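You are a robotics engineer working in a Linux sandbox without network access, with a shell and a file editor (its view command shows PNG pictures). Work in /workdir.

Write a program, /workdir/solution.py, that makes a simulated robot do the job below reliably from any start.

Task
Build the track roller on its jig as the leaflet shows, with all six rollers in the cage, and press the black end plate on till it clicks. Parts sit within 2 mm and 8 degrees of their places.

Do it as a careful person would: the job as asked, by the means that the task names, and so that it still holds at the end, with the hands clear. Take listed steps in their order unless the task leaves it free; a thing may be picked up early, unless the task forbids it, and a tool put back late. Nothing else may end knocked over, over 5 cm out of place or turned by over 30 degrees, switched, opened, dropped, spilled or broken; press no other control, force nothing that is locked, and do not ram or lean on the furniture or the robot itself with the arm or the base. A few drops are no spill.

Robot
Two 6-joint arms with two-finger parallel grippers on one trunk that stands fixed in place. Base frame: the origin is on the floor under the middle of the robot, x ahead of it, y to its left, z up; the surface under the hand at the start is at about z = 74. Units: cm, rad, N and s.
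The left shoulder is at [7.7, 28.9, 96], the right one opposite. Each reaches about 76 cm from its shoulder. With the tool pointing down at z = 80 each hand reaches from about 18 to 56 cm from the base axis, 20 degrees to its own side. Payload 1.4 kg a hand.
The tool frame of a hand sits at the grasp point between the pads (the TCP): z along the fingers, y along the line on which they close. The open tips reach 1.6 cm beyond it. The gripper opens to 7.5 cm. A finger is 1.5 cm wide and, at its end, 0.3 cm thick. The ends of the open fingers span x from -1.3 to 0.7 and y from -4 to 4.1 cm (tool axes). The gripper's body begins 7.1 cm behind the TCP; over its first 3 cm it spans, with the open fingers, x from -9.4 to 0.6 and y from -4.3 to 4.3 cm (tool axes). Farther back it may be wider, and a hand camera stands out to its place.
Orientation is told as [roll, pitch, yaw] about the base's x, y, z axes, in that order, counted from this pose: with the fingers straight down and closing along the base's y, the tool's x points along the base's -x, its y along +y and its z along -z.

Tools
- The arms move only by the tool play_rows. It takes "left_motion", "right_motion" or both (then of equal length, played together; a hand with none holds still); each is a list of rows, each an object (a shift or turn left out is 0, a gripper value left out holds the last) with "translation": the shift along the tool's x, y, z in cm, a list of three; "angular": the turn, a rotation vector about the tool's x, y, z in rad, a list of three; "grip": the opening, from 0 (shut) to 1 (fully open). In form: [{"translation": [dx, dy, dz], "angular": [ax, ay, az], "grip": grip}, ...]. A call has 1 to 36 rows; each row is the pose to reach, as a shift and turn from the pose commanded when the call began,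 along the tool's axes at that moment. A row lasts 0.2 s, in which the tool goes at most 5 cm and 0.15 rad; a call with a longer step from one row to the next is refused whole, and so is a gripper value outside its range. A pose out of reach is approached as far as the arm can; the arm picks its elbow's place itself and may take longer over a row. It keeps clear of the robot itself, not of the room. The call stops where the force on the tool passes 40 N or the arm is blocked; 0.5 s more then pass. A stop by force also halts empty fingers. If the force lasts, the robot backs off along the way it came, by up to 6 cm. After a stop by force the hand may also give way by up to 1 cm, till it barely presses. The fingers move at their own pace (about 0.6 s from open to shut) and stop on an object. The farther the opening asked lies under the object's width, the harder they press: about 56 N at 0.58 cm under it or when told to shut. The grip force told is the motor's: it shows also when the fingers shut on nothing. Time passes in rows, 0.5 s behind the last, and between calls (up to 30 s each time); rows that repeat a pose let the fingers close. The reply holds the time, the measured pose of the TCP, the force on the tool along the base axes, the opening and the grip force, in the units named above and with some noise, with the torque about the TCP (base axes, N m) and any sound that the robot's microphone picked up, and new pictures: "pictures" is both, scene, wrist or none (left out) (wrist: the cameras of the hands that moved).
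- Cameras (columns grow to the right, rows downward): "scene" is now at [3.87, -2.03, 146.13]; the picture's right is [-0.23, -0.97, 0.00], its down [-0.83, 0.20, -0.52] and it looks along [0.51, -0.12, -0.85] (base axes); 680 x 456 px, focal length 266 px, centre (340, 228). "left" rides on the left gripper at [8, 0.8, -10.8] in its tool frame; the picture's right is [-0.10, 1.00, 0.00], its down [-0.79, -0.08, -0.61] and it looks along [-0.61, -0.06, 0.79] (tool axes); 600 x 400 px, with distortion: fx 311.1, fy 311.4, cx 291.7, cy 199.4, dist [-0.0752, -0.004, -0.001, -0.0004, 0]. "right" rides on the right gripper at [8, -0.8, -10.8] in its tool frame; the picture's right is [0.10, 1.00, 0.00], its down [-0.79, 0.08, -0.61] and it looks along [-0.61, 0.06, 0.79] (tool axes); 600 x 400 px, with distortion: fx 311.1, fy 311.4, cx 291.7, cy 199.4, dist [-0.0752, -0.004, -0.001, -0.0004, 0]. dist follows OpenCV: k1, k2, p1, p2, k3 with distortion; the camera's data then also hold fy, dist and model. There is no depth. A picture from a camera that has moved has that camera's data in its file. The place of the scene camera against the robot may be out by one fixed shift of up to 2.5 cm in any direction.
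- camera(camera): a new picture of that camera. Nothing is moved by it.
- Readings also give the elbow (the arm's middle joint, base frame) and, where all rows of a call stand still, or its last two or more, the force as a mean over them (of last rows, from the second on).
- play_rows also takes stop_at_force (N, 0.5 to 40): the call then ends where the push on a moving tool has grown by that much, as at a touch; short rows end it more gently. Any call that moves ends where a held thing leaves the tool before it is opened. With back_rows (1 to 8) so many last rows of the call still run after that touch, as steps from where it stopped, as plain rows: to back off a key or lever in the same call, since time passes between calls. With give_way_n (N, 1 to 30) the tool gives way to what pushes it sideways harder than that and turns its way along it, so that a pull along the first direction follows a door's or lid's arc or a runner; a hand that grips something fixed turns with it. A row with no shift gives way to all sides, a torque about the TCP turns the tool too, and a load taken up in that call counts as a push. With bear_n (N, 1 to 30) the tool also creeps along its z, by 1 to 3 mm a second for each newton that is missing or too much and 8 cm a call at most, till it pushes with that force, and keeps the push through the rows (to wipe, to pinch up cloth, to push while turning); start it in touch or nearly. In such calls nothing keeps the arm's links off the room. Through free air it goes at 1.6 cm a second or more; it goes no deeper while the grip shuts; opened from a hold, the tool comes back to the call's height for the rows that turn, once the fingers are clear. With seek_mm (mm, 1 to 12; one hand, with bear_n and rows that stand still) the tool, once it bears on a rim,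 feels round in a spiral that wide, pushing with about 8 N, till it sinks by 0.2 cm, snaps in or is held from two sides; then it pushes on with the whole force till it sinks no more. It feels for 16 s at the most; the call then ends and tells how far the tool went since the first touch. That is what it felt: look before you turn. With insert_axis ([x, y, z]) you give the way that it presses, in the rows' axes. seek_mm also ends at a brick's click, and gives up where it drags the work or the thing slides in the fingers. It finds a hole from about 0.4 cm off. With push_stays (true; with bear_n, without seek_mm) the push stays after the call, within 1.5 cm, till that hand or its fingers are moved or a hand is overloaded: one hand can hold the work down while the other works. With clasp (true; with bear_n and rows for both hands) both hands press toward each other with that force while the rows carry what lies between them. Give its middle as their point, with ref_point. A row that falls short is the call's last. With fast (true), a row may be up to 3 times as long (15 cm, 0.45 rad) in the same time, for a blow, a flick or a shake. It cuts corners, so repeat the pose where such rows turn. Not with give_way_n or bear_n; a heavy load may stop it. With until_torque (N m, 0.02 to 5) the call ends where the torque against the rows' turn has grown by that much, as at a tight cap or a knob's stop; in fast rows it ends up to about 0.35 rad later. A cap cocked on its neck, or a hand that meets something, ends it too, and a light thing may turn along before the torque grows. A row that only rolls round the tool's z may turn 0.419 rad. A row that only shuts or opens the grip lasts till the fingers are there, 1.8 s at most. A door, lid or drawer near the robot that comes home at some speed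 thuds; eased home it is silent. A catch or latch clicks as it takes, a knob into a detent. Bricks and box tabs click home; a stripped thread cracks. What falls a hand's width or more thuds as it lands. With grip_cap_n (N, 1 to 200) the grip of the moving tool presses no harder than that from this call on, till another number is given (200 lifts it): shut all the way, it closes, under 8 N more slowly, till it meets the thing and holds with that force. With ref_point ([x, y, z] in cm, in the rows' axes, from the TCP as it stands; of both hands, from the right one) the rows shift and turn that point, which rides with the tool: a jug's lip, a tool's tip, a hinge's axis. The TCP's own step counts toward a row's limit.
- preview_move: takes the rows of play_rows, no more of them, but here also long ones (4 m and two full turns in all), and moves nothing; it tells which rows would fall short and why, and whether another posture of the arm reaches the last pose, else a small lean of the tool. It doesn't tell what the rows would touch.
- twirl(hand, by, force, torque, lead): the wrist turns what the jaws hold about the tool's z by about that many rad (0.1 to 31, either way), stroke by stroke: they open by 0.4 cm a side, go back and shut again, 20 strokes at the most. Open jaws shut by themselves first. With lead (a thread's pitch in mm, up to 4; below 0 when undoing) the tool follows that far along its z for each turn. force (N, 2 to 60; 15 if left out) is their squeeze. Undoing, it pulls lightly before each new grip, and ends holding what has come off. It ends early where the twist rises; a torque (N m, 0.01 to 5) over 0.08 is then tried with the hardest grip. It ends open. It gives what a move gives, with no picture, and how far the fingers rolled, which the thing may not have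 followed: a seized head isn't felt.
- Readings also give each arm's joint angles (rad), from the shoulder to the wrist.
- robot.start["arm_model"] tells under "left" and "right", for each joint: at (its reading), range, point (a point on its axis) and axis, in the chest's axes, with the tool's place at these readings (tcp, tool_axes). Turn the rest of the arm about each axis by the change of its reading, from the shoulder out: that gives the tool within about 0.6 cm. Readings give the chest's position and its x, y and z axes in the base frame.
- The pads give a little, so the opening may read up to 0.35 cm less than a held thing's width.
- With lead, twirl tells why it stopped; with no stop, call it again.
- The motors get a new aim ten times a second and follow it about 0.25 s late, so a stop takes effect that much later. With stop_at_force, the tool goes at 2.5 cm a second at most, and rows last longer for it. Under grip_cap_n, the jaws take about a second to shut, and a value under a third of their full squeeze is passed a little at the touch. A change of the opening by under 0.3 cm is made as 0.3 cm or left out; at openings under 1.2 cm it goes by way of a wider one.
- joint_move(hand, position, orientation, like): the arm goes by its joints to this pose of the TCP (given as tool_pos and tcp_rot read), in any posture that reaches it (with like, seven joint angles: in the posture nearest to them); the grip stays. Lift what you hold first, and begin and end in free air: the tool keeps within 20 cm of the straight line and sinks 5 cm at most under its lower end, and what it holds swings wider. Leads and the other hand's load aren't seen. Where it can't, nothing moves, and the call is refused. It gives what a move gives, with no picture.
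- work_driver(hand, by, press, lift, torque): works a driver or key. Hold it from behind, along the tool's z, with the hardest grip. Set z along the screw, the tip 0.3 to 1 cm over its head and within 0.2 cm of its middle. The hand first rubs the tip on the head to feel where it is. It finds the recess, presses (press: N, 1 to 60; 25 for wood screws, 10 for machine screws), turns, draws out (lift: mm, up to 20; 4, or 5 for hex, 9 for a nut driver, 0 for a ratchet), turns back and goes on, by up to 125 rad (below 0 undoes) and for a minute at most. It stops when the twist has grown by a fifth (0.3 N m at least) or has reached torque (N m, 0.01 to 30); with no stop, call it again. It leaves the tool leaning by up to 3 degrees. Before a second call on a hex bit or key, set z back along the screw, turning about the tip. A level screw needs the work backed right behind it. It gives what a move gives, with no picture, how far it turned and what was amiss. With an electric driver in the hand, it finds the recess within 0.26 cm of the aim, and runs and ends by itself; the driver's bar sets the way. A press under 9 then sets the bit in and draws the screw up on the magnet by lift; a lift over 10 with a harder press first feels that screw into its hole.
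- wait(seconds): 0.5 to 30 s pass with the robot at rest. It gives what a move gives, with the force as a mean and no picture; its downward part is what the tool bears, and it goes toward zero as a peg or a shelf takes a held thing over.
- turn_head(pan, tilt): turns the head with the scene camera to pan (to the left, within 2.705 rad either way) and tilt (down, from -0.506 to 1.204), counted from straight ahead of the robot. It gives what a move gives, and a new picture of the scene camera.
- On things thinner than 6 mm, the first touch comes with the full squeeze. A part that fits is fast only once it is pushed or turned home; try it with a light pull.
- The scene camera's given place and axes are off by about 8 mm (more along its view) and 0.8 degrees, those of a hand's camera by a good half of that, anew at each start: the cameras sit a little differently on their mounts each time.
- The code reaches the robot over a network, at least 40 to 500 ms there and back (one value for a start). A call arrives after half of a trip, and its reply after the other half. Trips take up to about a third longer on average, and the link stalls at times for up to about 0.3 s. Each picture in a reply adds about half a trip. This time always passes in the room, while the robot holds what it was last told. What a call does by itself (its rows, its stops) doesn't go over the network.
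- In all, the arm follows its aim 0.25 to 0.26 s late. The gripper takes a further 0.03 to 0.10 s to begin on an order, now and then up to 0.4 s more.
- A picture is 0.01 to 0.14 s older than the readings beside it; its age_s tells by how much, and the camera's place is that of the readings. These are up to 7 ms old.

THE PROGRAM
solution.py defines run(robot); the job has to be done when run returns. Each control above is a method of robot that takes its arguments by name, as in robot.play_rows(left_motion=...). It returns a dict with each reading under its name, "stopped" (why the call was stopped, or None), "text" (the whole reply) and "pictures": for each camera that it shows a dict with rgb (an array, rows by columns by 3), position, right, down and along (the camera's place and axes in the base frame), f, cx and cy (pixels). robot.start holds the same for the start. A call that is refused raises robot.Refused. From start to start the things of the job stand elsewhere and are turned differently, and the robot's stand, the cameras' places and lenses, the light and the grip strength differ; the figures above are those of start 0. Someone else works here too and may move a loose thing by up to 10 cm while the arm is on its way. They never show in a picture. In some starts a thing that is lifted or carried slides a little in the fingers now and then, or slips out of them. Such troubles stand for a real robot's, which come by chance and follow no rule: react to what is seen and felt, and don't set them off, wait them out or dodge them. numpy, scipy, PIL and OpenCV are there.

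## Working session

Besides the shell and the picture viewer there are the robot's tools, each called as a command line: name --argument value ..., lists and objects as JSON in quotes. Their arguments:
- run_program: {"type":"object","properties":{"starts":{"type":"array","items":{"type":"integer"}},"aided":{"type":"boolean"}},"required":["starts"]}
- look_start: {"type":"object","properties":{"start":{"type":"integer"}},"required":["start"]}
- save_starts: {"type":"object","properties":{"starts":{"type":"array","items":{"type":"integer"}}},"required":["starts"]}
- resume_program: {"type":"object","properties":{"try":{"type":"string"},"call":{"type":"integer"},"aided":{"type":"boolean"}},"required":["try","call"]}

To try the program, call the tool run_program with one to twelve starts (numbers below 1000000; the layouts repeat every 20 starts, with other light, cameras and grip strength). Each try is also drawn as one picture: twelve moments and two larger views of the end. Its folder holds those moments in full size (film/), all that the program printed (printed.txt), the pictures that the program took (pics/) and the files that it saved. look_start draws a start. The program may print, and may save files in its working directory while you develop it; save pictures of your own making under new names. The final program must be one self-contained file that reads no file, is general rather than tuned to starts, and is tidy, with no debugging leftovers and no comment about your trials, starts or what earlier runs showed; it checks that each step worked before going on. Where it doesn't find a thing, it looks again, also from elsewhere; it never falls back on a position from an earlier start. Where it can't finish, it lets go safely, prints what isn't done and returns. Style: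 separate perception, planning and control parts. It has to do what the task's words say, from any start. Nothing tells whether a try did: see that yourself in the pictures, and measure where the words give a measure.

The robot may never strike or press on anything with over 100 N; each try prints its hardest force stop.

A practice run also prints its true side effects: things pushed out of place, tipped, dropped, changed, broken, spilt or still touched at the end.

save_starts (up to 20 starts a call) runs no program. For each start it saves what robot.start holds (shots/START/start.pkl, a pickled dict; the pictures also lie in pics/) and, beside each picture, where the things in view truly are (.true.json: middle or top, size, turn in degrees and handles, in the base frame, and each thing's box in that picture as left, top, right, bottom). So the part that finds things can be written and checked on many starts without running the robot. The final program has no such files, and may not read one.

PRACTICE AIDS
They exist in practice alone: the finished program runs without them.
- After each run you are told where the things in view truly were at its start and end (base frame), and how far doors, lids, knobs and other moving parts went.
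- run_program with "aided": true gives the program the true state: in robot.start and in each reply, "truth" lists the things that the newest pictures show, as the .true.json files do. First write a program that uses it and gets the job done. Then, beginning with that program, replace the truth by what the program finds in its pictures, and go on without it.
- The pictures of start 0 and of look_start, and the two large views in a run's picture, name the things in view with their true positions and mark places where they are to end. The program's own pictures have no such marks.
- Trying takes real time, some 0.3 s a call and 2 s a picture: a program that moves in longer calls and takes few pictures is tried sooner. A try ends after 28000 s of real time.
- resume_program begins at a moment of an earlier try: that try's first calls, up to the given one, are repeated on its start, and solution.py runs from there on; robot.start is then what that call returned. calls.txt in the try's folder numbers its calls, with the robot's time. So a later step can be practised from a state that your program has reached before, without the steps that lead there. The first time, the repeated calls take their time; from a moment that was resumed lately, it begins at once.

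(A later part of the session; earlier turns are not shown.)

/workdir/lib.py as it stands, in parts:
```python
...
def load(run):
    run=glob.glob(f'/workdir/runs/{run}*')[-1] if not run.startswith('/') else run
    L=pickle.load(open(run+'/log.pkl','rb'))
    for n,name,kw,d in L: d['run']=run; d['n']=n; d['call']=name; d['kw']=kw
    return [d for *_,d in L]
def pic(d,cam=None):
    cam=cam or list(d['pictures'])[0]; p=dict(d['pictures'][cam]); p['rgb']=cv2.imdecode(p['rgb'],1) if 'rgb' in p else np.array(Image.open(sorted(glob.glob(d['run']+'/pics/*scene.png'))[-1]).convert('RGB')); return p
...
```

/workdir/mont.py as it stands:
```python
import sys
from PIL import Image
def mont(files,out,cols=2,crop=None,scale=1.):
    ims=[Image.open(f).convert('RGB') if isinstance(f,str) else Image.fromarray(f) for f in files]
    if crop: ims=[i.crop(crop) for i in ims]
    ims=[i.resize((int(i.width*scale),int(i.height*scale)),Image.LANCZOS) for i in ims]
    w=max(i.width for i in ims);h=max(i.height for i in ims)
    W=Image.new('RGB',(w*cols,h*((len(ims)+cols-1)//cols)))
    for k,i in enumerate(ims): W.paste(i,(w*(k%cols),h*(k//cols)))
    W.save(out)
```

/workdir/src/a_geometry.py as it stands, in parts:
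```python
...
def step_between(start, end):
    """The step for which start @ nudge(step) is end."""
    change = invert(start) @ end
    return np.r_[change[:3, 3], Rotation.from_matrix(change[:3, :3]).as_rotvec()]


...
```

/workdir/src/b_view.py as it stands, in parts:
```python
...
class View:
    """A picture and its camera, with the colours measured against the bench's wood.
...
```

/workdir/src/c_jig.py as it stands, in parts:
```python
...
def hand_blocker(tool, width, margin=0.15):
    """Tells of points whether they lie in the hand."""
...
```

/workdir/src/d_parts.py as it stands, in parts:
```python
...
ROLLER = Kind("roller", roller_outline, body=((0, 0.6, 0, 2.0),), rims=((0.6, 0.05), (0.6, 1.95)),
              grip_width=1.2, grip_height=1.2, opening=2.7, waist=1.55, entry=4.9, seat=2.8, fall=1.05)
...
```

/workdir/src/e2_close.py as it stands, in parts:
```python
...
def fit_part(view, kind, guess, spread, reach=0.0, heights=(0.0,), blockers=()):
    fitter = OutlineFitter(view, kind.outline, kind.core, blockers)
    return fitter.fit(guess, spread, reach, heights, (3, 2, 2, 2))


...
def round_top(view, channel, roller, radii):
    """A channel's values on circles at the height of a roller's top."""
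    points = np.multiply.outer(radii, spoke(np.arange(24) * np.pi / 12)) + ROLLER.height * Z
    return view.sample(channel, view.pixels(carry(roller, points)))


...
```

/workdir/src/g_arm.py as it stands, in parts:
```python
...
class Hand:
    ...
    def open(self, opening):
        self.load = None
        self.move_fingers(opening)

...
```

View /workdir/a.png

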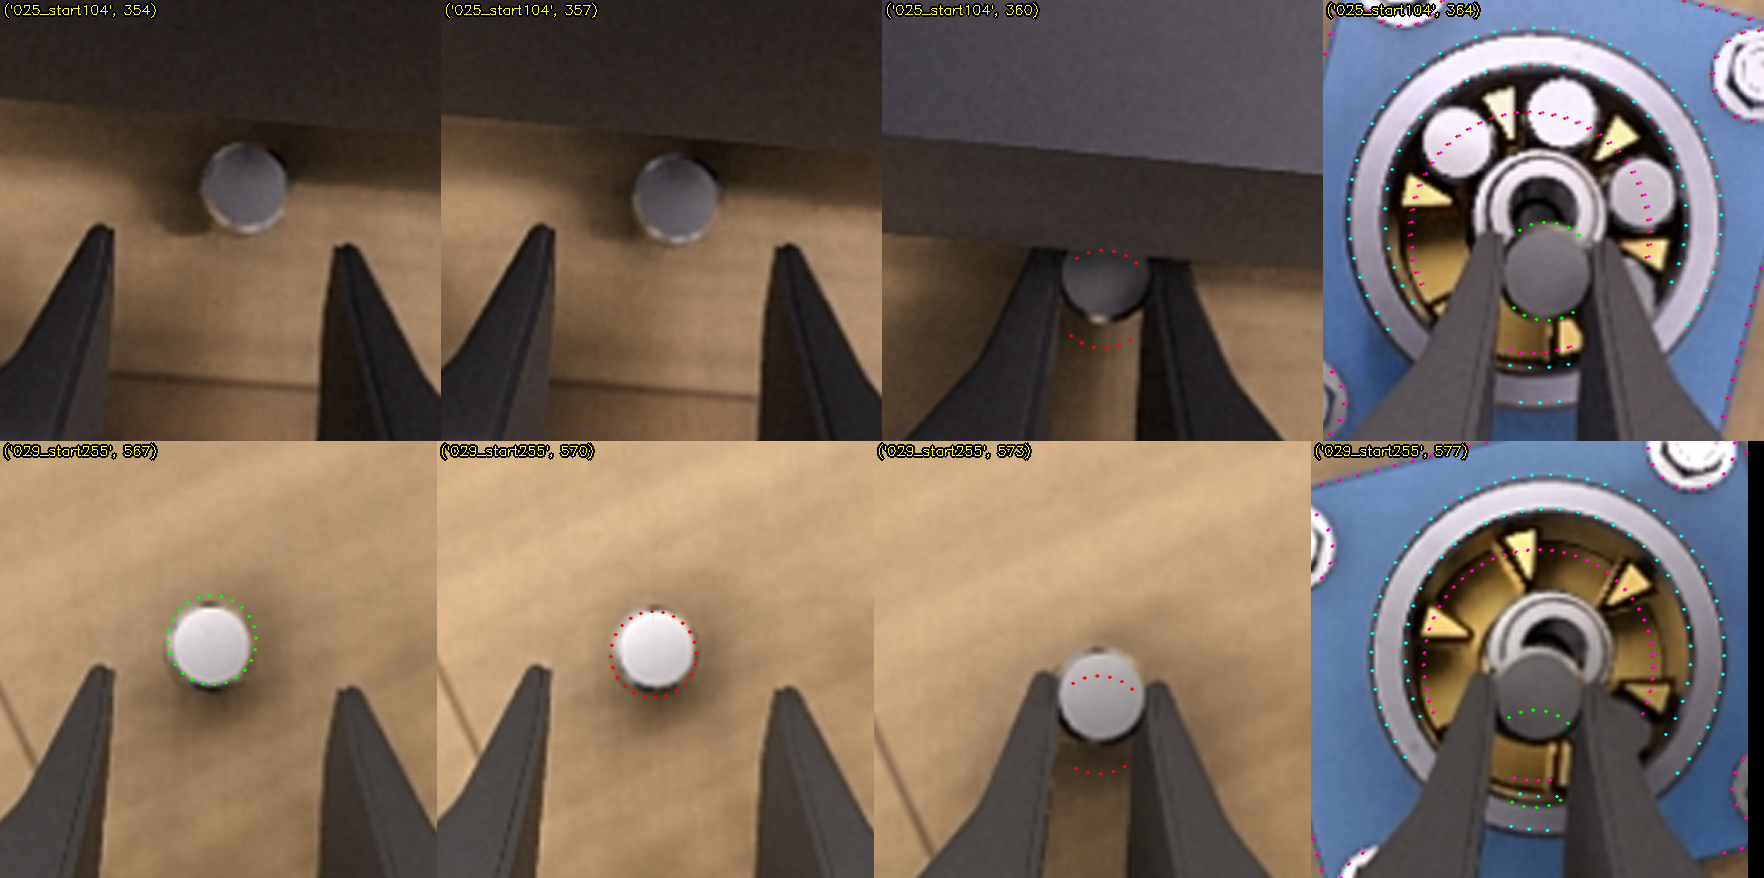

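```bash
cd /workdir; cat > t55.py <<'EOF'
from lib import *
def job(r):
    L=load(r); out=[]; prev=None
    for d in L:
        if not(d.get('load') and d['load'][0]=='roller' and d['pictures']):
            if d['pictures']: prev=None
            continue
        f=[p for n,p in d.get('fits',[]) if n=='roller']
        if not f: continue
        v=View(pic(d),d['pose'],[hand_blocker(d['tool'],d['width']+0.1)]); g=d['tool']@d['load'][1]
        first=prev is None; prev=1
        res=[]
        for reach,sp in ((0.25,0.15),(0.7,0.3)):
            ft=fit_part(v,ROLLER,g,[sp,0.06,0.02,0.004,0.004,1e-4],reach)
            res.append((ft.support,ft.seen,round_top(v,v.mirror,ft.pose,(0.1,0.25,0.36)).mean(),*(10*step_between(g,ft.pose)[:2])))
        tilt=np.degrees(np.arcsin(d['tool'][2,0]))
        out.append((r[-12:],d['n'],first,tilt,res))
    return out
if __name__=='__main__':
    from multiprocessing import Pool
    with Pool() as p: R=sum(p.map(job,sorted(sum([glob.glob(f'/workdir/runs/{k}*') for k in ('023','024','025','026','027','028','029')],[])),1),[])
    pickle.dump(R,open('ld.pkl','wb')); print(len(R))
    for r in R:
        a,b=r[4]
        if a[0]<0.4 or a[2]<0.7: print(r[0],r[1],'F' if r[2] else ' ','tilt %3.0f'%r[3],'| sup %.2f seen %.2f mir %.2f d %4.1f %4.1f'%a,'| sup %.2f seen %.2f mir %.2f d %4.1f %4.1f'%b)
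EOF
python t55.py
```

```text
1388
023_start103 430 F tilt   1 | sup 0.38 seen 0.77 mir 0.17 d  0.2 -0.7 | sup 0.36 seen 0.81 mir 0.22 d -1.4  0.0
023_start103 434   tilt   0 | sup 0.43 seen 0.79 mir 0.19 d  0.1 -0.5 | sup 0.37 seen 0.79 mir 0.23 d -1.6  0.4
023_start103 440   tilt   1 | sup 0.49 seen 0.75 mir 0.21 d -0.8  0.1 | sup 0.37 seen 0.85 mir 0.25 d  0.6  0.9
023_start103 446   tilt   1 | sup 0.21 seen 0.79 mir 0.20 d  0.2 -0.2 | sup 0.39 seen 0.85 mir 0.25 d  0.5  0.8
023_start103 452   tilt   1 | sup 0.39 seen 0.79 mir 0.19 d  0.4 -0.3 | sup 0.36 seen 0.88 mir 0.18 d  0.5 -0.4
023_start103 454   tilt   1 | sup 0.39 seen 0.81 mir 0.20 d -1.1  0.2 | sup 0.34 seen 0.85 mir 0.24 d  0.6  0.6
023_start103 456   tilt   1 | sup 0.37 seen 0.79 mir 0.21 d  0.5 -0.1 | sup 0.39 seen 0.85 mir 0.25 d  0.6  0.9
023_start103 460   tilt  -0 | sup 0.41 seen 0.81 mir 0.17 d  0.5 -0.5 | sup 0.34 seen 0.85 mir 0.25 d  0.5  0.6
023_start103 466   tilt   1 | sup 0.39 seen 0.81 mir 0.17 d  0.3 -0.5 | sup 0.35 seen 0.85 mir 0.25 d  0.3  0.7
023_start103 472   tilt   1 | sup 0.38 seen 0.81 mir 0.16 d  0.3 -0.5 | sup 0.32 seen 0.85 mir 0.25 d  0.4  0.6
023_start103 478   tilt   1 | sup 0.41 seen 0.81 mir 0.17 d  0.3 -0.4 | sup 0.34 seen 0.81 mir 0.25 d  0.3  0.5
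023_start103 482   tilt   1 | sup 0.41 seen 0.81 mir 0.17 d  0.3 -0.4 | sup 0.41 seen 0.81 mir 0.17 d  0.3 -0.4
023_start103 488   tilt   0 | sup 0.43 seen 0.77 mir 0.16 d  0.3 -0.4 | sup 0.43 seen 0.77 mir 0.16 d  0.3 -0.4
023_start103 490   tilt   1 | sup 0.43 seen 0.77 mir 0.17 d  0.4 -0.5 | sup 0.43 seen 0.77 mir 0.17 d  0.4 -0.5
023_start103 494   tilt  -1 | sup 0.61 seen 0.60 mir 0.01 d  0.3 -0.4 | sup 0.61 seen 0.60 mir 0.01 d  0.3 -0.4
023_start103 496   tilt   1 | sup 0.61 seen 0.60 mir 0.02 d  0.2 -0.2 | sup 0.61 seen 0.60 mir 0.02 d  0.3 -0.2
023_start103 499   tilt   1 | sup 0.64 seen 0.60 mir 0.02 d  0.3 -0.2 | sup 0.64 seen 0.60 mir 0.02 d  0.3 -0.2
023_start103 501   tilt   1 | sup 0.61 seen 0.60 mir 0.02 d  0.3 -0.1 | sup 0.64 seen 0.60 mir 0.02 d  0.3 -0.1
023_start103 505   tilt   0 | sup 0.64 seen 0.60 mir 0.01 d  0.2 -0.2 | sup 0.64 seen 0.60 mir 0.01 d  0.2 -0.2
023_start103 511   tilt   1 | sup 0.56 seen 0.60 mir 0.02 d  0.2 -0.2 | sup 0.56 seen 0.60 mir 0.02 d  0.2 -0.2
023_start103 517   tilt   1 | sup 0.59 seen 0.60 mir 0.02 d  0.3 -0.2 | sup 0.55 seen 0.60 mir 0.02 d  0.2 -0.2
023_start103 519   tilt   1 | sup 0.62 seen 0.60 mir 0.02 d  0.3 -0.1 | sup 0.62 seen 0.60 mir 0.02 d  0.3 -0.1
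023_start103 521   tilt   1 | sup 0.63 seen 0.60 mir 0.02 d  0.3 -0.2 | sup 0.63 seen 0.60 mir 0.02 d  0.3 -0.2
023_start103 525   tilt  -0 | sup 0.65 seen 0.60 mir 0.01 d  0.2 -0.2 | sup 0.65 seen 0.60 mir 0.01 d  0.2 -0.2
023_start103 528   tilt   1 | sup 0.63 seen 0.60 mir 0.01 d  0.1 -0.2 | sup 0.63 seen 0.60 mir 0.01 d  0.1 -0.2
023_start103 534   tilt   0 | sup 0.62 seen 0.60 mir 0.02 d  0.2 -0.2 | sup 0.62 seen 0.60 mir 0.02 d  0.3 -0.2
023_start103 540   tilt   1 | sup 0.64 seen 0.60 mir 0.02 d  0.2 -0.1 | sup 0.64 seen 0.60 mir 0.02 d  0.2 -0.2
023_start103 546   tilt   1 | sup 0.64 seen 0.60 mir 0.02 d  0.3 -0.1 | sup 0.64 seen 0.60 mir 0.02 d  0.3 -0.2
023_start103 548   tilt   1 | sup 0.62 seen 0.60 mir 0.02 d  0.2 -0.2 | sup 0.62 seen 0.60 mir 0.02 d  0.2 -0.2
023_start103 552   tilt   0 | sup 0.61 seen 0.60 mir 0.01 d  0.2 -0.2 | sup 0.61 seen 0.60 mir 0.02 d  0.2 -0.2
023_start103 555   tilt   1 | sup 0.65 seen 0.60 mir 0.02 d  0.2 -0.2 | sup 0.65 seen 0.60 mir 0.02 d  0.2 -0.2
023_start103 560   tilt   1 | sup 0.60 seen 0.60 mir 0.02 d  0.1 -0.1 | sup 0.64 seen 0.60 mir 0.02 d  0.1 -0.2
023_start103 566   tilt   1 | sup 0.60 seen 0.60 mir 0.02 d  0.3 -0.2 | sup 0.60 seen 0.60 mir 0.02 d  0.4 -0.2
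023_start103 572   tilt   1 | sup 0.64 seen 0.60 mir 0.02 d  0.3 -0.2 | sup 0.60 seen 0.60 mir 0.02 d  0.3 -0.2
023_start103 575   tilt   1 | sup 0.65 seen 0.60 mir 0.02 d  0.2 -0.2 | sup 0.65 seen 0.60 mir 0.02 d  0.2 -0.2
023_start103 577   tilt   1 | sup 0.64 seen 0.60 mir 0.02 d  0.2 -0.2 | sup 0.64 seen 0.60 mir 0.02 d  0.2 -0.2
023_start103 606 F tilt   0 | sup 0.34 seen 0.81 mir 0.10 d  1.0 -0.4 | sup 0.34 seen 0.81 mir 0.10 d  1.0 -0.5
023_start103 610   tilt  -0 | sup 0.36 seen 0.88 mir 0.20 d -0.1 -0.2 | sup 0.36 seen 0.81 mir 0.22 d  1.7 -0.4
023_start103 615   tilt   0 | sup 0.33 seen 0.88 mir 0.21 d -0.1 -0.2 | sup 0.32 seen 0.85 mir 0.25 d  1.6 -0.2
023_start103 620   tilt   0 | sup 0.41 seen 0.81 mir 0.23 d -0.2  0.0 | sup 0.31 seen 0.81 mir 0.26 d  1.5 -0.1
023_start103 622   tilt   0 | sup 0.45 seen 0.79 mir 0.22 d  0.0 -0.2 | sup 0.33 seen 0.81 mir 0.25 d  1.6 -0.3
023_start103 626   tilt  -0 | sup 0.35 seen 0.79 mir 0.21 d -0.2 -0.3 | sup 0.29 seen 0.85 mir 0.27 d  1.2  0.6
023_start103 629   tilt   1 | sup 0.50 seen 0.75 mir 0.24 d -0.0  0.0 | sup 0.32 seen 0.79 mir 0.28 d  1.6  0.2
023_start103 633   tilt   0 | sup 0.46 seen 0.79 mir 0.22 d -0.2 -0.0 | sup 0.31 seen 0.81 mir 0.22 d  1.6 -0.4
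023_start103 635   tilt   0 | sup 0.42 seen 0.79 mir 0.18 d -0.2 -0.2 | sup 0.42 seen 0.79 mir 0.18 d -0.2 -0.2
023_start103 639   tilt  -1 | sup 0.45 seen 0.79 mir 0.14 d -0.2 -0.1 | sup 0.24 seen 0.81 mir 0.22 d  1.5  0.1
023_start103 643   tilt   1 | sup 0.40 seen 0.88 mir 0.16 d -0.1  0.1 | sup 0.40 seen 0.88 mir 0.16 d -0.1  0.1
023_start103 646   tilt   1 | sup 0.45 seen 0.79 mir 0.17 d -0.0 -0.1 | sup 0.27 seen 0.77 mir 0.22 d  1.6 -0.1
023_start103 650   tilt  -0 | sup 0.40 seen 0.88 mir 0.17 d -0.1 -0.1 | sup 0.43 seen 0.81 mir 0.18 d -0.2  0.0
023_start103 655   tilt   1 | sup 0.38 seen 0.88 mir 0.17 d -0.0  0.0 | sup 0.43 seen 0.77 mir 0.17 d  1.9 -0.8
023_start103 657   tilt   1 | sup 0.40 seen 0.77 mir 0.17 d -0.1  0.3 | sup 0.41 seen 0.77 mir 0.17 d -0.1  0.3
023_start103 661   tilt  -0 | sup 0.27 seen 0.69 mir 0.11 d -0.3 -0.4 | sup 0.27 seen 0.69 mir 0.11 d -0.3 -0.3
023_start103 663   tilt   0 | sup 0.40 seen 0.61 mir 0.04 d  0.6 -0.8 | sup 0.43 seen 0.61 mir 0.04 d  0.6 -0.8
023_start103 666   tilt  -0 | sup 0.38 seen 0.59 mir 0.03 d  0.7 -0.2 | sup 0.45 seen 0.59 mir 0.03 d  0.8 -0.2
023_start103 668   tilt   0 | sup 0.44 seen 0.59 mir 0.03 d  0.2 -0.2 | sup 0.38 seen 0.59 mir 0.03 d  0.2 -0.3
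023_start103 672   tilt  -1 | sup 0.55 seen 0.59 mir 0.03 d  0.8 -0.1 | sup 0.58 seen 0.59 mir 0.03 d  0.8 -0.1
023_start103 676   tilt   0 | sup 0.55 seen 0.59 mir 0.03 d  0.7 -0.1 | sup 0.59 seen 0.59 mir 0.03 d  0.7 -0.1
023_start103 680   tilt   0 | sup 0.42 seen 0.59 mir 0.03 d  0.6 -0.2 | sup 0.38 seen 0.59 mir 0.03 d  0.7 -0.2
023_start103 682   tilt   0 | sup 0.43 seen 0.59 mir 0.03 d  0.6 -0.2 | sup 0.50 seen 0.59 mir 0.03 d  0.5 -0.2
023_start103 705 F tilt -15 | sup 0.00 seen 0.80 mir 0.00 d -0.0 -0.0 | sup 0.21 seen 0.81 mir 0.00 d  4.1 -0.0
023_start103 709   tilt -15 | sup 0.00 seen 0.80 mir 0.00 d -0.0  0.0 | sup 0.00 seen 0.80 mir 0.00 d -0.0  0.0
023_start103 711   tilt -15 | sup 0.00 seen 0.80 mir 0.00 d  0.0 -0.0 | sup 0.21 seen 0.81 mir 0.00 d  4.2 -0.0
023_start103 713   tilt -15 | sup 0.01 seen 0.80 mir 0.00 d -0.2 -0.0 | sup 0.21 seen 0.81 mir 0.00 d  4.8  0.0
023_start103 717   tilt -15 | sup 0.00 seen 0.80 mir 0.00 d -0.1 -0.0 | sup 0.21 seen 0.81 mir 0.00 d  4.8 -0.1
023_start103 719   tilt -15 | sup 0.00 seen 0.80 mir 0.00 d  0.1 -0.0 | sup 0.21 seen 0.81 mir 0.00 d  4.8  0.0
023_start103 721   tilt -15 | sup 0.00 seen 0.80 mir 0.00 d -0.1  0.0 | sup 0.21 seen 0.81 mir 0.00 d  4.8 -0.0
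023_start103 723   tilt -15 | sup 0.00 seen 0.80 mir 0.00 d  0.1  0.0 | sup 0.21 seen 0.81 mir 0.00 d  5.5 -0.0
023_start103 727   tilt -16 | sup 0.00 seen 0.80 mir 0.00 d -0.0  0.0 | sup 0.21 seen 0.81 mir 0.00 d  5.5 -0.0
023_start103 732   tilt -15 | sup 0.00 seen 0.80 mir 0.00 d  0.1 -0.0 | sup 0.21 seen 0.81 mir 0.00 d  5.5 -0.0
023_start103 738   tilt -16 | sup 0.00 seen 0.80 mir 0.00 d -0.0  0.0 | sup 0.21 seen 0.81 mir 0.00 d  6.2  0.2
023_start103 744   tilt -16 | sup 0.09 seen 0.80 mir 0.00 d -1.3 -0.0 | sup 0.12 seen 0.88 mir 0.00 d -3.3 -0.1
023_start103 750   tilt -16 | sup 0.10 seen 0.80 mir 0.00 d -1.3 -0.0 | sup 0.16 seen 0.88 mir 0.00 d -3.4 -0.1
023_start103 756   tilt -13 | sup 0.10 seen 0.80 mir 0.00 d -1.2 -0.0 | sup 0.14 seen 0.88 mir 0.00 d -3.3 -0.1
023_start103 763   tilt -16 | sup 0.11 seen 0.80 mir 0.00 d -0.4 -0.0 | sup 0.05 seen 0.80 mir 0.00 d -1.3 -0.1
023_start103 767   tilt -15 | sup 0.10 seen 0.80 mir 0.00 d -0.4  0.0 | sup 0.05 seen 0.88 mir 0.00 d -1.4 -0.2
023_start103 771   tilt -15 | sup 0.10 seen 0.80 mir 0.00 d -0.3 -0.0 | sup 0.15 seen 0.80 mir 0.00 d -2.3  0.1
023_start103 777   tilt -16 | sup 0.10 seen 0.80 mir 0.00 d -0.4 -0.0 | sup 0.05 seen 0.88 mir 0.00 d -1.4 -0.3
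023_start103 783   tilt -16 | sup 0.05 seen 0.80 mir 0.00 d -0.3 -0.1 | sup 0.10 seen 0.80 mir 0.00 d  0.5  0.0
023_start103 789   tilt -11 | sup 0.14 seen 0.88 mir 0.00 d -1.3 -0.1 | sup 0.11 seen 0.80 mir 0.00 d  0.6  0.0
023_start103 795   tilt -15 | sup 0.12 seen 0.88 mir 0.00 d -1.2 -0.1 | sup 0.14 seen 0.88 mir 0.00 d -1.4 -0.1
023_start103 802   tilt -15 | sup 0.05 seen 0.80 mir 0.00 d -0.3  0.1 | sup 0.10 seen 0.88 mir 0.00 d  0.5 -0.1
023_start103 824 F tilt  12 | sup 0.33 seen 0.79 mir 0.96 d -1.6 -1.3 | sup 0.35 seen 0.83 mir 1.00 d -3.5  1.0
023_start103 962 F tilt   1 | sup 0.11 seen 0.88 mir 1.00 d  0.8  0.0 | sup 0.11 seen 0.88 mir 1.00 d  0.9  0.0
023_start103 966   tilt   0 | sup 0.05 seen 0.88 mir 0.83 d  0.5 -0.1 | sup 0.17 seen 0.88 mir 0.83 d -5.9  1.1
023_start103 970   tilt   1 | sup 0.04 seen 0.88 mir 0.97 d -0.3  0.1 | sup 0.02 seen 0.85 mir 0.94 d -4.8  0.0
023_start103 973   tilt   1 | sup 0.05 seen 0.88 mir 1.00 d -0.5 -0.0 | sup 0.05 seen 0.88 mir 1.00 d -0.9 -0.0
023_start103 977   tilt  -0 | sup 0.10 seen 0.88 mir 0.80 d  0.1 -0.1 | sup 0.19 seen 0.92 mir 0.68 d -6.5  0.2
023_start103 982   tilt   1 | sup 0.08 seen 0.88 mir 0.98 d  0.1 -0.3 | sup 0.06 seen 0.88 mir 0.97 d -0.8 -0.2
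023_start103 985   tilt   1 | sup 0.05 seen 0.79 mir 0.99 d -0.0  0.2 | sup 0.02 seen 0.81 mir 0.97 d -4.9  0.0
023_start103 988   tilt   1 | sup 0.05 seen 0.88 mir 1.00 d -0.8  0.0 | sup 0.05 seen 0.88 mir 1.00 d -0.9  0.0
023_start103 992   tilt  -0 | sup 0.10 seen 0.88 mir 0.79 d -0.0  0.0 | sup 0.14 seen 0.88 mir 0.75 d -5.9  0.4
023_start103 997   tilt   1 | sup 0.09 seen 0.88 mir 1.00 d -0.7  0.0 | sup 0.10 seen 0.81 mir 1.00 d -0.9  0.0
023_start103 1000   tilt   1 | sup 0.12 seen 0.88 mir 1.00 d -0.8  0.0 | sup 0.12 seen 0.88 mir 1.00 d -0.9  0.0
023_start103 1004   tilt   0 | sup 0.07 seen 0.88 mir 0.80 d  0.1 -0.1 | sup 0.22 seen 0.85 mir 0.76 d -5.6  0.0
023_start103 1009   tilt   1 | sup 0.07 seen 0.79 mir 0.98 d  0.1  0.0 | sup 0.01 seen 0.81 mir 0.98 d -2.8  0.0
023_start103 1012   tilt   1 | sup 0.05 seen 0.79 mir 1.00 d -0.4  0.1 | sup 0.09 seen 0.79 mir 1.00 d -0.9  0.0
023_start103 1016   tilt  -0 | sup 0.08 seen 0.79 mir 0.82 d -0.0  0.1 | sup 0.17 seen 0.88 mir 0.74 d -6.5  0.2
023_start103 1018   tilt   1 | sup 0.06 seen 0.79 mir 0.99 d -0.3  0.1 | sup 0.06 seen 0.79 mir 0.99 d -0.8 -0.1
023_start103 1021   tilt   1 | sup 0.07 seen 0.88 mir 1.00 d -0.7  0.0 | sup 0.07 seen 0.88 mir 1.00 d -0.8  0.0
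023_start103 1025   tilt  -0 | sup 0.07 seen 0.88 mir 0.77 d  0.1 -0.0 | sup 0.13 seen 0.88 mir 0.75 d -5.8  0.8
023_start103 1029   tilt   1 | sup 0.06 seen 0.88 mir 1.00 d  0.6 -0.2 | sup 0.05 seen 0.88 mir 1.00 d -1.1  0.0
023_start103 1032   tilt   1 | sup 0.08 seen 0.88 mir 1.00 d -0.7  0.0 | sup 0.08 seen 0.88 mir 1.00 d -0.8  0.0
023_start103 1052 F tilt -15 | sup 0.16 seen 0.81 mir 0.32 d -0.1 -0.3 | sup 0.18 seen 0.77 mir 0.34 d  1.2 -1.0
023_start103 1056   tilt -15 | sup 0.05 seen 0.88 mir 0.64 d -0.7 -0.1 | sup 0.19 seen 0.77 mir 0.71 d  1.6 -1.2
023_start103 1061   tilt -15 | sup 0.21 seen 0.77 mir 0.81 d  1.5 -1.2 | sup 0.25 seen 0.77 mir 0.82 d  1.9 -1.3
023_start103 1065   tilt -15 | sup 0.10 seen 0.88 mir 0.64 d -0.3 -0.0 | sup 0.17 seen 0.77 mir 0.70 d  1.4 -1.1
023_start103 1071   tilt -16 | sup 0.08 seen 0.88 mir 0.84 d -0.5 -0.1 | sup 0.18 seen 0.77 mir 0.86 d  1.6 -1.2
023_start103 1077   tilt -16 | sup 0.13 seen 0.88 mir 0.69 d -0.0  0.1 | sup 0.22 seen 0.77 mir 0.79 d  2.1 -1.3
023_start103 1083   tilt -16 | sup 0.07 seen 0.88 mir 0.80 d -0.4 -0.1 | sup 0.20 seen 0.77 mir 0.85 d  1.7 -1.2
023_start103 1089   tilt -16 | sup 0.15 seen 0.88 mir 0.75 d  0.5 -0.3 | sup 0.17 seen 0.77 mir 0.86 d  3.8 -1.1
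023_start103 1093   tilt -15 | sup 0.20 seen 0.88 mir 0.67 d  0.6 -0.4 | sup 0.19 seen 0.77 mir 0.76 d  2.9 -0.4
023_start103 1098   tilt -15 | sup 0.18 seen 0.81 mir 0.76 d  0.8 -0.4 | sup 0.16 seen 0.77 mir 0.88 d  3.9 -1.1
023_start103 1104   tilt -15 | sup 0.16 seen 0.88 mir 0.71 d  0.9 -0.3 | sup 0.17 seen 0.77 mir 0.83 d  3.9 -1.1
023_start103 1106   tilt -15 | sup 0.14 seen 0.88 mir 0.78 d  0.7 -0.3 | sup 0.16 seen 0.77 mir 0.87 d  4.0 -1.1
023_start103 1110   tilt -16 | sup 0.14 seen 0.88 mir 0.72 d  1.0 -0.4 | sup 0.17 seen 0.77 mir 0.86 d  4.0 -1.1
023_start103 1113   tilt -15 | sup 0.18 seen 0.88 mir 0.70 d  0.6 -0.3 | sup 0.20 seen 0.77 mir 0.85 d  4.2 -1.2
023_start103 1115   tilt -15 | sup 0.16 seen 0.88 mir 0.80 d  0.8 -0.3 | sup 0.17 seen 0.77 mir 0.90 d  3.7 -1.1
023_start103 1119   tilt -16 | sup 0.16 seen 0.88 mir 0.63 d  0.7 -0.3 | sup 0.13 seen 0.81 mir 0.77 d  5.2 -0.5
023_start103 1122   tilt -15 | sup 0.14 seen 0.88 mir 0.74 d  0.6 -0.3 | sup 0.19 seen 0.77 mir 0.87 d  4.1 -1.2
023_start103 1124   tilt -15 | sup 0.15 seen 0.88 mir 0.76 d  0.7 -0.2 | sup 0.17 seen 0.77 mir 0.86 d  4.1 -1.1
023_start103 1128   tilt -16 | sup 0.14 seen 0.88 mir 0.70 d  0.7 -0.3 | sup 0.20 seen 0.77 mir 0.83 d  3.4 -1.0
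023_start103 1134   tilt -16 | sup 0.16 seen 0.88 mir 0.76 d  0.6 -0.2 | sup 0.16 seen 0.77 mir 0.86 d  4.0 -1.1
023_start103 1137   tilt -15 | sup 0.16 seen 0.88 mir 0.71 d  0.8 -0.3 | sup 0.16 seen 0.77 mir 0.83 d  3.9 -1.1
023_start103 1139   tilt -15 | sup 0.18 seen 0.88 mir 0.81 d  0.8 -0.4 | sup 0.08 seen 0.85 mir 0.86 d  5.8 -0.1
023_start103 1141   tilt -15 | sup 0.15 seen 0.88 mir 0.79 d  0.9 -0.3 | sup 0.18 seen 0.77 mir 0.87 d  3.9 -1.0
023_start103 1145   tilt -15 | sup 0.16 seen 0.88 mir 0.69 d  0.7 -0.3 | sup 0.17 seen 0.77 mir 0.82 d  4.1 -1.1
023_start103 1149   tilt -15 | sup 0.13 seen 0.88 mir 0.72 d  0.5 -0.2 | sup 0.16 seen 0.77 mir 0.85 d  4.0 -1.1
023_start103 1151   tilt -15 | sup 0.15 seen 0.88 mir 0.70 d  0.6 -0.2 | sup 0.19 seen 0.77 mir 0.81 d  3.7 -1.1
024_start115 209   tilt  -0 | sup 0.35 seen 0.54 mir 1.00 d -1.3 -0.3 | sup 0.53 seen 0.54 mir 1.00 d -1.5 -0.0
024_start115 385 F tilt -36 | sup 0.35 seen 0.48 mir 0.86 d  0.6 -0.0 | sup 0.36 seen 0.48 mir 0.83 d  1.0  0.0
024_start134 387 F tilt -29 | sup 0.25 seen 0.42 mir 0.98 d  1.0 -0.0 | sup 0.26 seen 0.40 mir 0.98 d  1.2 -0.1
024_start134 403   tilt -30 | sup 0.20 seen 0.42 mir 1.00 d  1.1 -0.0 | sup 0.49 seen 0.40 mir 0.99 d  3.0  0.1
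024_start134 421   tilt -30 | sup 0.26 seen 0.48 mir 0.00 d -1.3  0.1 | sup 0.38 seen 0.48 mir 0.00 d -3.6 -0.0
024_start134 424   tilt -29 | sup 0.19 seen 0.48 mir 0.00 d  0.1 -0.0 | sup 0.27 seen 0.71 mir 0.35 d -5.4 -0.2
024_start134 429   tilt -29 | sup 0.18 seen 0.48 mir 0.00 d  0.1 -0.0 | sup 0.27 seen 0.71 mir 0.37 d -5.4 -0.2
024_start134 434   tilt -29 | sup 0.19 seen 0.48 mir 0.00 d  0.1 -0.1 | sup 0.35 seen 0.42 mir 0.00 d  3.0  0.0
024_start134 439   tilt -29 | sup 0.15 seen 0.48 mir 0.00 d  1.6  0.2 | sup 0.27 seen 0.71 mir 0.37 d -5.4 -0.2
024_start134 441   tilt -30 | sup 0.35 seen 0.48 mir 0.00 d -0.2 -0.1 | sup 0.29 seen 0.79 mir 0.51 d -6.2  0.2
024_start134 445   tilt -30 | sup 0.39 seen 0.48 mir 0.00 d  0.2  0.1 | sup 0.39 seen 0.48 mir 0.00 d  0.2  0.1
024_start134 448   tilt -28 | sup 0.22 seen 0.48 mir 0.00 d -0.1 -0.1 | sup 0.23 seen 0.48 mir 0.00 d -0.1 -0.1
024_start134 452   tilt -29 | sup 0.36 seen 0.48 mir 0.00 d  0.1 -0.1 | sup 0.26 seen 0.71 mir 0.40 d -5.7  0.1
024_start134 454   tilt -29 | sup 0.26 seen 0.48 mir 0.00 d  0.2  0.1 | sup 0.29 seen 0.83 mir 0.50 d -6.7  0.6
025_start104 360 F tilt  33 | sup 0.26 seen 0.58 mir 0.63 d  1.8  0.2 | sup 0.33 seen 0.50 mir 0.90 d -4.0 -0.1
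025_start121 429   tilt  -9 | sup 0.80 seen 0.48 mir 0.70 d  0.0  0.0 | sup 0.80 seen 0.48 mir 0.70 d  0.0  0.0
026_start206 300 F tilt  13 | sup 0.39 seen 0.54 mir 1.00 d -0.4  0.1 | sup 0.39 seen 0.54 mir 1.00 d -0.4  0.2
027_start240 585   tilt  25 | sup 0.57 seen 0.58 mir 0.31 d -0.9 -0.7 | sup 0.57 seen 0.58 mir 0.31 d -0.9 -0.7
027_start240 589   tilt  24 | sup 0.49 seen 0.54 mir 0.33 d  0.0  0.2 | sup 0.39 seen 0.83 mir 0.03 d -6.5  0.2
027_start240 593   tilt  24 | sup 0.47 seen 0.46 mir 0.32 d -0.1 -0.3 | sup 0.48 seen 0.83 mir 0.05 d -5.8 -1.0
027_start240 596   tilt  24 | sup 0.42 seen 0.54 mir 0.53 d -0.0  0.1 | sup 0.44 seen 0.75 mir 0.02 d -5.4  0.4
027_start240 600   tilt  24 | sup 0.54 seen 0.46 mir 0.05 d  0.1 -0.3 | sup 0.36 seen 0.83 mir 0.00 d -6.1 -0.8
027_start240 602   tilt  24 | sup 0.37 seen 0.58 mir 0.12 d -1.7 -0.2 | sup 0.57 seen 0.83 mir 0.23 d -6.4 -0.3
027_start240 604   tilt  24 | sup 0.35 seen 0.67 mir 0.06 d -2.2  0.1 | sup 0.50 seen 0.83 mir 0.11 d -4.0 -0.3
027_start240 609   tilt  24 | sup 0.57 seen 0.83 mir 0.02 d -2.4 -0.3 | sup 0.56 seen 0.96 mir 0.09 d -4.2 -0.7
027_start240 611   tilt  24 | sup 0.62 seen 0.92 mir 0.10 d -1.5 -1.2 | sup 0.51 seen 0.92 mir 0.10 d -1.5 -1.1
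027_start240 614   tilt  24 | sup 0.61 seen 0.96 mir 0.09 d -1.6 -0.3 | sup 0.61 seen 1.00 mir 0.09 d -1.7 -0.3
027_start240 621   tilt  24 | sup 0.43 seen 0.96 mir 0.13 d  0.0 -0.8 | sup 0.34 seen 1.00 mir 0.00 d -0.1  1.0
027_start240 625   tilt  24 | sup 0.29 seen 1.00 mir 0.24 d -1.9  0.3 | sup 0.36 seen 1.00 mir 0.08 d -5.1 -1.6
027_start240 629   tilt  24 | sup 0.52 seen 1.00 mir 0.09 d -2.4 -0.7 | sup 0.49 seen 1.00 mir 0.17 d -2.3 -1.7
027_start240 634   tilt  24 | sup 0.54 seen 1.00 mir 0.14 d -1.3 -1.7 | sup 0.56 seen 1.00 mir 0.14 d -1.5 -1.7
027_start240 639   tilt  24 | sup 0.53 seen 1.00 mir 0.11 d -1.4 -1.5 | sup 0.53 seen 1.00 mir 0.11 d -1.5 -1.5
027_start240 641   tilt  24 | sup 0.50 seen 1.00 mir 0.15 d -1.4 -0.5 | sup 0.52 seen 1.00 mir 0.15 d -1.5 -0.4
027_start240 643   tilt  24 | sup 0.51 seen 1.00 mir 0.15 d -1.1 -1.1 | sup 0.53 seen 1.00 mir 0.15 d -1.1 -1.1
027_start240 1447   tilt  -9 | sup 0.94 seen 0.50 mir 0.68 d -0.0 -0.0 | sup 0.94 seen 0.50 mir 0.67 d -0.0 -0.0
027_start240 1787   tilt  -8 | sup 0.40 seen 0.50 mir 1.00 d -0.1  0.0 | sup 0.40 seen 0.50 mir 1.00 d -0.1  0.0
027_start240 1798   tilt  -7 | sup 0.39 seen 0.48 mir 1.00 d -0.0 -0.0 | sup 0.39 seen 0.48 mir 1.00 d -0.0 -0.0
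027_start240 1864 F tilt  33 | sup 0.37 seen 0.58 mir 0.98 d -2.7 -0.1 | sup 0.47 seen 0.67 mir 1.00 d -3.6  0.6
027_start240 2300 F tilt -50 | sup 0.20 seen 0.25 mir 0.97 d  0.3 -0.0 | sup 0.19 seen 0.25 mir 0.98 d  1.0 -0.0
027_start240 2347   tilt  -8 | sup 0.35 seen 0.48 mir 0.98 d -0.6  0.1 | sup 0.30 seen 0.48 mir 0.99 d -0.7  0.1
027_start240 2353   tilt  -8 | sup 0.27 seen 0.48 mir 0.99 d -0.1  0.1 | sup 0.27 seen 0.48 mir 0.99 d -0.1  0.1
027_start240 2356   tilt  -8 | sup 0.39 seen 0.48 mir 0.99 d -0.1  0.0 | sup 0.39 seen 0.48 mir 0.99 d -0.1  0.0
027_start240 2360   tilt  -9 | sup 0.38 seen 0.50 mir 0.97 d -0.1  0.0 | sup 0.38 seen 0.50 mir 0.98 d -0.1  0.0
027_start240 2362   tilt  -8 | sup 0.32 seen 0.50 mir 0.99 d -0.0  0.0 | sup 0.32 seen 0.50 mir 0.99 d -0.0 -0.0
027_start240 2364   tilt  -8 | sup 0.36 seen 0.50 mir 0.99 d  0.0  0.0 | sup 0.36 seen 0.50 mir 0.99 d  0.0  0.0
028_start144 437 F tilt  33 | sup 0.34 seen 0.50 mir 0.97 d -0.8 -0.2 | sup 0.34 seen 0.50 mir 0.97 d -0.9 -0.2
029_start255 573 F tilt  33 | sup 0.11 seen 0.46 mir 0.92 d -1.3 -0.2 | sup 0.32 seen 0.67 mir 1.00 d -5.4  0.4
029_start255 577   tilt  34 | sup 0.43 seen 0.46 mir 0.24 d  2.7  0.2 | sup 0.56 seen 0.67 mir 1.00 d -4.9 -0.2
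029_start255 581   tilt  33 | sup 0.40 seen 0.50 mir 0.50 d  1.1  0.3 | sup 0.54 seen 0.67 mir 1.00 d -7.2  0.4
029_start255 585   tilt  34 | sup 0.50 seen 0.42 mir 0.46 d  0.2  0.3 | sup 0.45 seen 0.42 mir 0.46 d  0.2  0.3
029_start255 591   tilt  33 | sup 0.60 seen 0.42 mir 0.48 d  0.4 -0.0 | sup 0.64 seen 0.46 mir 0.46 d  0.4 -0.3
029_start255 593   tilt  35 | sup 0.71 seen 0.46 mir 0.41 d  1.8 -0.0 | sup 0.58 seen 0.42 mir 0.41 d  1.7 -0.3
029_start255 597   tilt  31 | sup 0.54 seen 0.42 mir 0.31 d -0.1 -0.1 | sup 0.50 seen 0.42 mir 0.30 d -0.1 -0.1
029_start255 603   tilt  34 | sup 0.62 seen 0.46 mir 0.34 d  1.0 -0.3 | sup 0.69 seen 0.46 mir 0.35 d  1.0 -0.2
029_start255 609   tilt  34 | sup 0.75 seen 0.42 mir 0.29 d  0.4 -0.2 | sup 0.75 seen 0.42 mir 0.29 d  0.4 -0.2
029_start255 611   tilt  35 | sup 0.42 seen 0.46 mir 0.34 d  1.7  0.1 | sup 0.45 seen 0.42 mir 0.35 d  1.8  0.1
029_start255 615   tilt  31 | sup 0.33 seen 0.46 mir 0.40 d -2.5  0.3 | sup 0.56 seen 0.38 mir 0.22 d  5.3 -0.2
029_start255 620   tilt  34 | sup 0.65 seen 0.42 mir 0.32 d -0.3 -0.0 | sup 0.60 seen 0.42 mir 0.33 d -0.4  0.1
029_start255 626   tilt  33 | sup 0.65 seen 0.42 mir 0.25 d -0.7  0.1 | sup 0.65 seen 0.42 mir 0.25 d -0.7  0.0
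029_start255 631   tilt  34 | sup 0.67 seen 0.46 mir 0.40 d -0.3 -0.1 | sup 0.62 seen 0.46 mir 0.41 d -0.3 -0.1
029_start255 637   tilt  33 | sup 0.57 seen 0.46 mir 0.31 d  0.6 -0.5 | sup 0.57 seen 0.46 mir 0.31 d  0.6 -0.5
029_start255 643   tilt  33 | sup 0.65 seen 0.42 mir 0.31 d  0.1  0.1 | sup 0.65 seen 0.42 mir 0.31 d  0.1  0.1
029_start255 650   tilt  35 | sup 0.58 seen 0.50 mir 0.23 d -0.9 -0.6 | sup 0.59 seen 0.46 mir 0.24 d -0.9 -0.7
029_start255 654   tilt  29 | sup 0.47 seen 0.42 mir 0.46 d  1.0  0.1 | sup 0.40 seen 0.46 mir 0.44 d  0.9  0.6
029_start255 660   tilt  32 | sup 0.32 seen 0.46 mir 0.80 d -0.9  1.0 | sup 0.49 seen 0.46 mir 0.81 d -1.3  0.9
029_start255 666   tilt  33 | sup 0.59 seen 0.42 mir 0.60 d  0.7  0.5 | sup 0.81 seen 0.46 mir 0.33 d  3.7 -0.1
029_start255 670   tilt  33 | sup 0.55 seen 0.42 mir 0.38 d -0.0 -0.1 | sup 0.63 seen 0.46 mir 0.38 d -0.0  0.0
029_start255 682   tilt  34 | sup 0.32 seen 0.46 mir 0.46 d  1.3  0.2 | sup 0.61 seen 0.38 mir 0.45 d  6.4 -0.1
029_start255 687   tilt  35 | sup 0.49 seen 0.42 mir 0.32 d  0.4 -0.2 | sup 0.60 seen 0.38 mir 0.50 d  3.4 -0.1
029_start255 691   tilt  32 | sup 0.18 seen 0.46 mir 0.11 d -1.2  0.1 | sup 0.39 seen 0.42 mir 0.29 d  0.8 -0.0
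029_start255 697   tilt  34 | sup 0.55 seen 0.42 mir 0.25 d  0.7 -0.2 | sup 0.55 seen 0.46 mir 0.23 d  0.8 -0.4
029_start255 702   tilt  34 | sup 0.68 seen 0.46 mir 0.26 d  0.3 -0.5 | sup 0.64 seen 0.46 mir 0.26 d  0.3 -0.5
029_start255 708   tilt  34 | sup 0.59 seen 0.46 mir 0.34 d -0.9 -0.0 | sup 0.59 seen 0.46 mir 0.34 d -0.9 -0.0
029_start255 710   tilt  34 | sup 0.59 seen 0.46 mir 0.25 d  0.6 -0.1 | sup 0.59 seen 0.46 mir 0.26 d  0.6 -0.1
029_start255 712   tilt  36 | sup 0.68 seen 0.46 mir 0.28 d  1.8  0.3 | sup 0.68 seen 0.46 mir 0.27 d  1.9  0.1
029_start255 716   tilt  29 | sup 0.44 seen 0.46 mir 0.62 d -0.2 -0.0 | sup 0.55 seen 0.46 mir 0.67 d -4.6 -0.0
029_start255 720   tilt  34 | sup 0.57 seen 0.46 mir 0.46 d -0.5 -0.1 | sup 0.57 seen 0.46 mir 0.46 d -0.5 -0.2
029_start255 723   tilt  34 | sup 0.55 seen 0.46 mir 0.35 d -0.1  0.1 | sup 0.55 seen 0.46 mir 0.35 d -0.1  0.1
029_start255 729   tilt  34 | sup 0.59 seen 0.46 mir 0.45 d  0.7 -0.0 | sup 0.59 seen 0.46 mir 0.45 d  0.7  0.0
029_start255 735   tilt  33 | sup 0.59 seen 0.46 mir 0.53 d -0.6 -0.2 | sup 0.60 seen 0.42 mir 0.53 d -0.6 -0.3
029_start255 740   tilt  34 | sup 0.46 seen 0.50 mir 0.26 d -1.5 -0.6 | sup 0.56 seen 0.46 mir 0.26 d -1.6 -0.9
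029_start255 747   tilt  35 | sup 0.64 seen 0.46 mir 0.34 d -0.1 -0.0 | sup 0.64 seen 0.46 mir 0.34 d -0.1 -0.0
029_start255 837 F tilt  12 | sup 0.35 seen 0.48 mir 1.00 d -0.1 -0.0 | sup 0.32 seen 0.48 mir 1.00 d -0.0  0.1
```

```bash
cd /workdir; cat > t56.py <<'EOF'
import glob,re,collections,numpy as np
S=collections.defaultdict(list)
for r in sorted(glob.glob('runs/02[4-9]*')):
    kind=None;k=0
    for l in open(r+'/dbg.txt'):
        m=re.match(r'\d+ TAKE (\D+) \[',l)
        if m: kind=m.group(1);k=0
        m=re.match(r'(\d+) load (\S+) (\S+) \[(\S+) (\S+) (\S+)',l)
        if m: S[kind].append((float(m.group(2)),float(m.group(3)),k,r[5:],m.group(1),[float(m.group(i)) for i in (4,5,6)])); k+=1
for kind,a in S.items():
    if kind=='roller': continue
    print(kind,len(a),'sup',np.percentile([x[0] for x in a],[0,2,10,50]),'seen',np.percentile([x[1] for x in a],[0,2,50]),'max d',np.abs([x[5] for x in a]).max(0))
    print('   ',sorted(a)[:4])
EOF
python t56.py
```

```text
inner race 169 sup [0.16   0.2636 0.35   0.76  ] seen [0.5  0.76 0.79] max d [3.2 0.8 3.2]
    [(0.16, 0.8, 0, '029_start240', '147', [-0.4, -0.8, 0.0]), (0.24, 0.77, 8, '029_start240', '182', [2.3, 0.0, 0.1]), (0.25, 0.77, 15, '029_start240', '212', [2.4, 0.3, 0.1]), (0.26, 0.77, 4, '029_start240', '163', [2.3, 0.2, 0.1])]
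cage 152 sup [0.37   0.3902 0.43   0.51  ] seen [0.9  0.9  0.93] max d [1.4 0.4 3.8]
    [(0.37, 0.92, 0, '024_start128', '106', [0.2, 0.0, 0.1]), (0.37, 0.93, 0, '024_start103', '127', [-0.3, -0.4, -0.0]), (0.38, 0.94, 5, '029_start240', '330', [0.1, 0.0, -0.0]), (0.39, 0.92, 0, '026_start216', '113', [0.4, 0.0, 0.1])]
tyre 120 sup [0.42 0.45 0.48 0.55] seen [0.93 0.93 0.94] max d [4.1 1.2 1.5]
    [(0.42, 0.96, 0, '025_start121', '183', [1.4, 0.4, -0.0]), (0.43, 0.94, 4, '024_start109', '180', [-0.7, 1.2, 0.1]), (0.45, 0.94, 0, '026_start218', '152', [0.7, -0.0, -0.3]), (0.45, 0.96, 0, '028_start113', '192', [-0.7, 0.5, -0.2])]
end plate 110 sup [0.27   0.3608 0.839  0.96  ] seen [0.86 0.94 0.94] max d [1.5 0.3 2.3]
    [(0.27, 0.94, 0, '025_start125', '454', [-0.4, -0.1, 0.0]), (0.29, 0.94, 2, '025_start125', '461', [-0.2, -0.3, -0.0]), (0.35, 0.95, 0, '025_start125', '421', [0.4, 0.1, -0.0]), (0.41, 0.94, 1, '025_start125', '458', [-0.0, -0.3, 0.7])]
```

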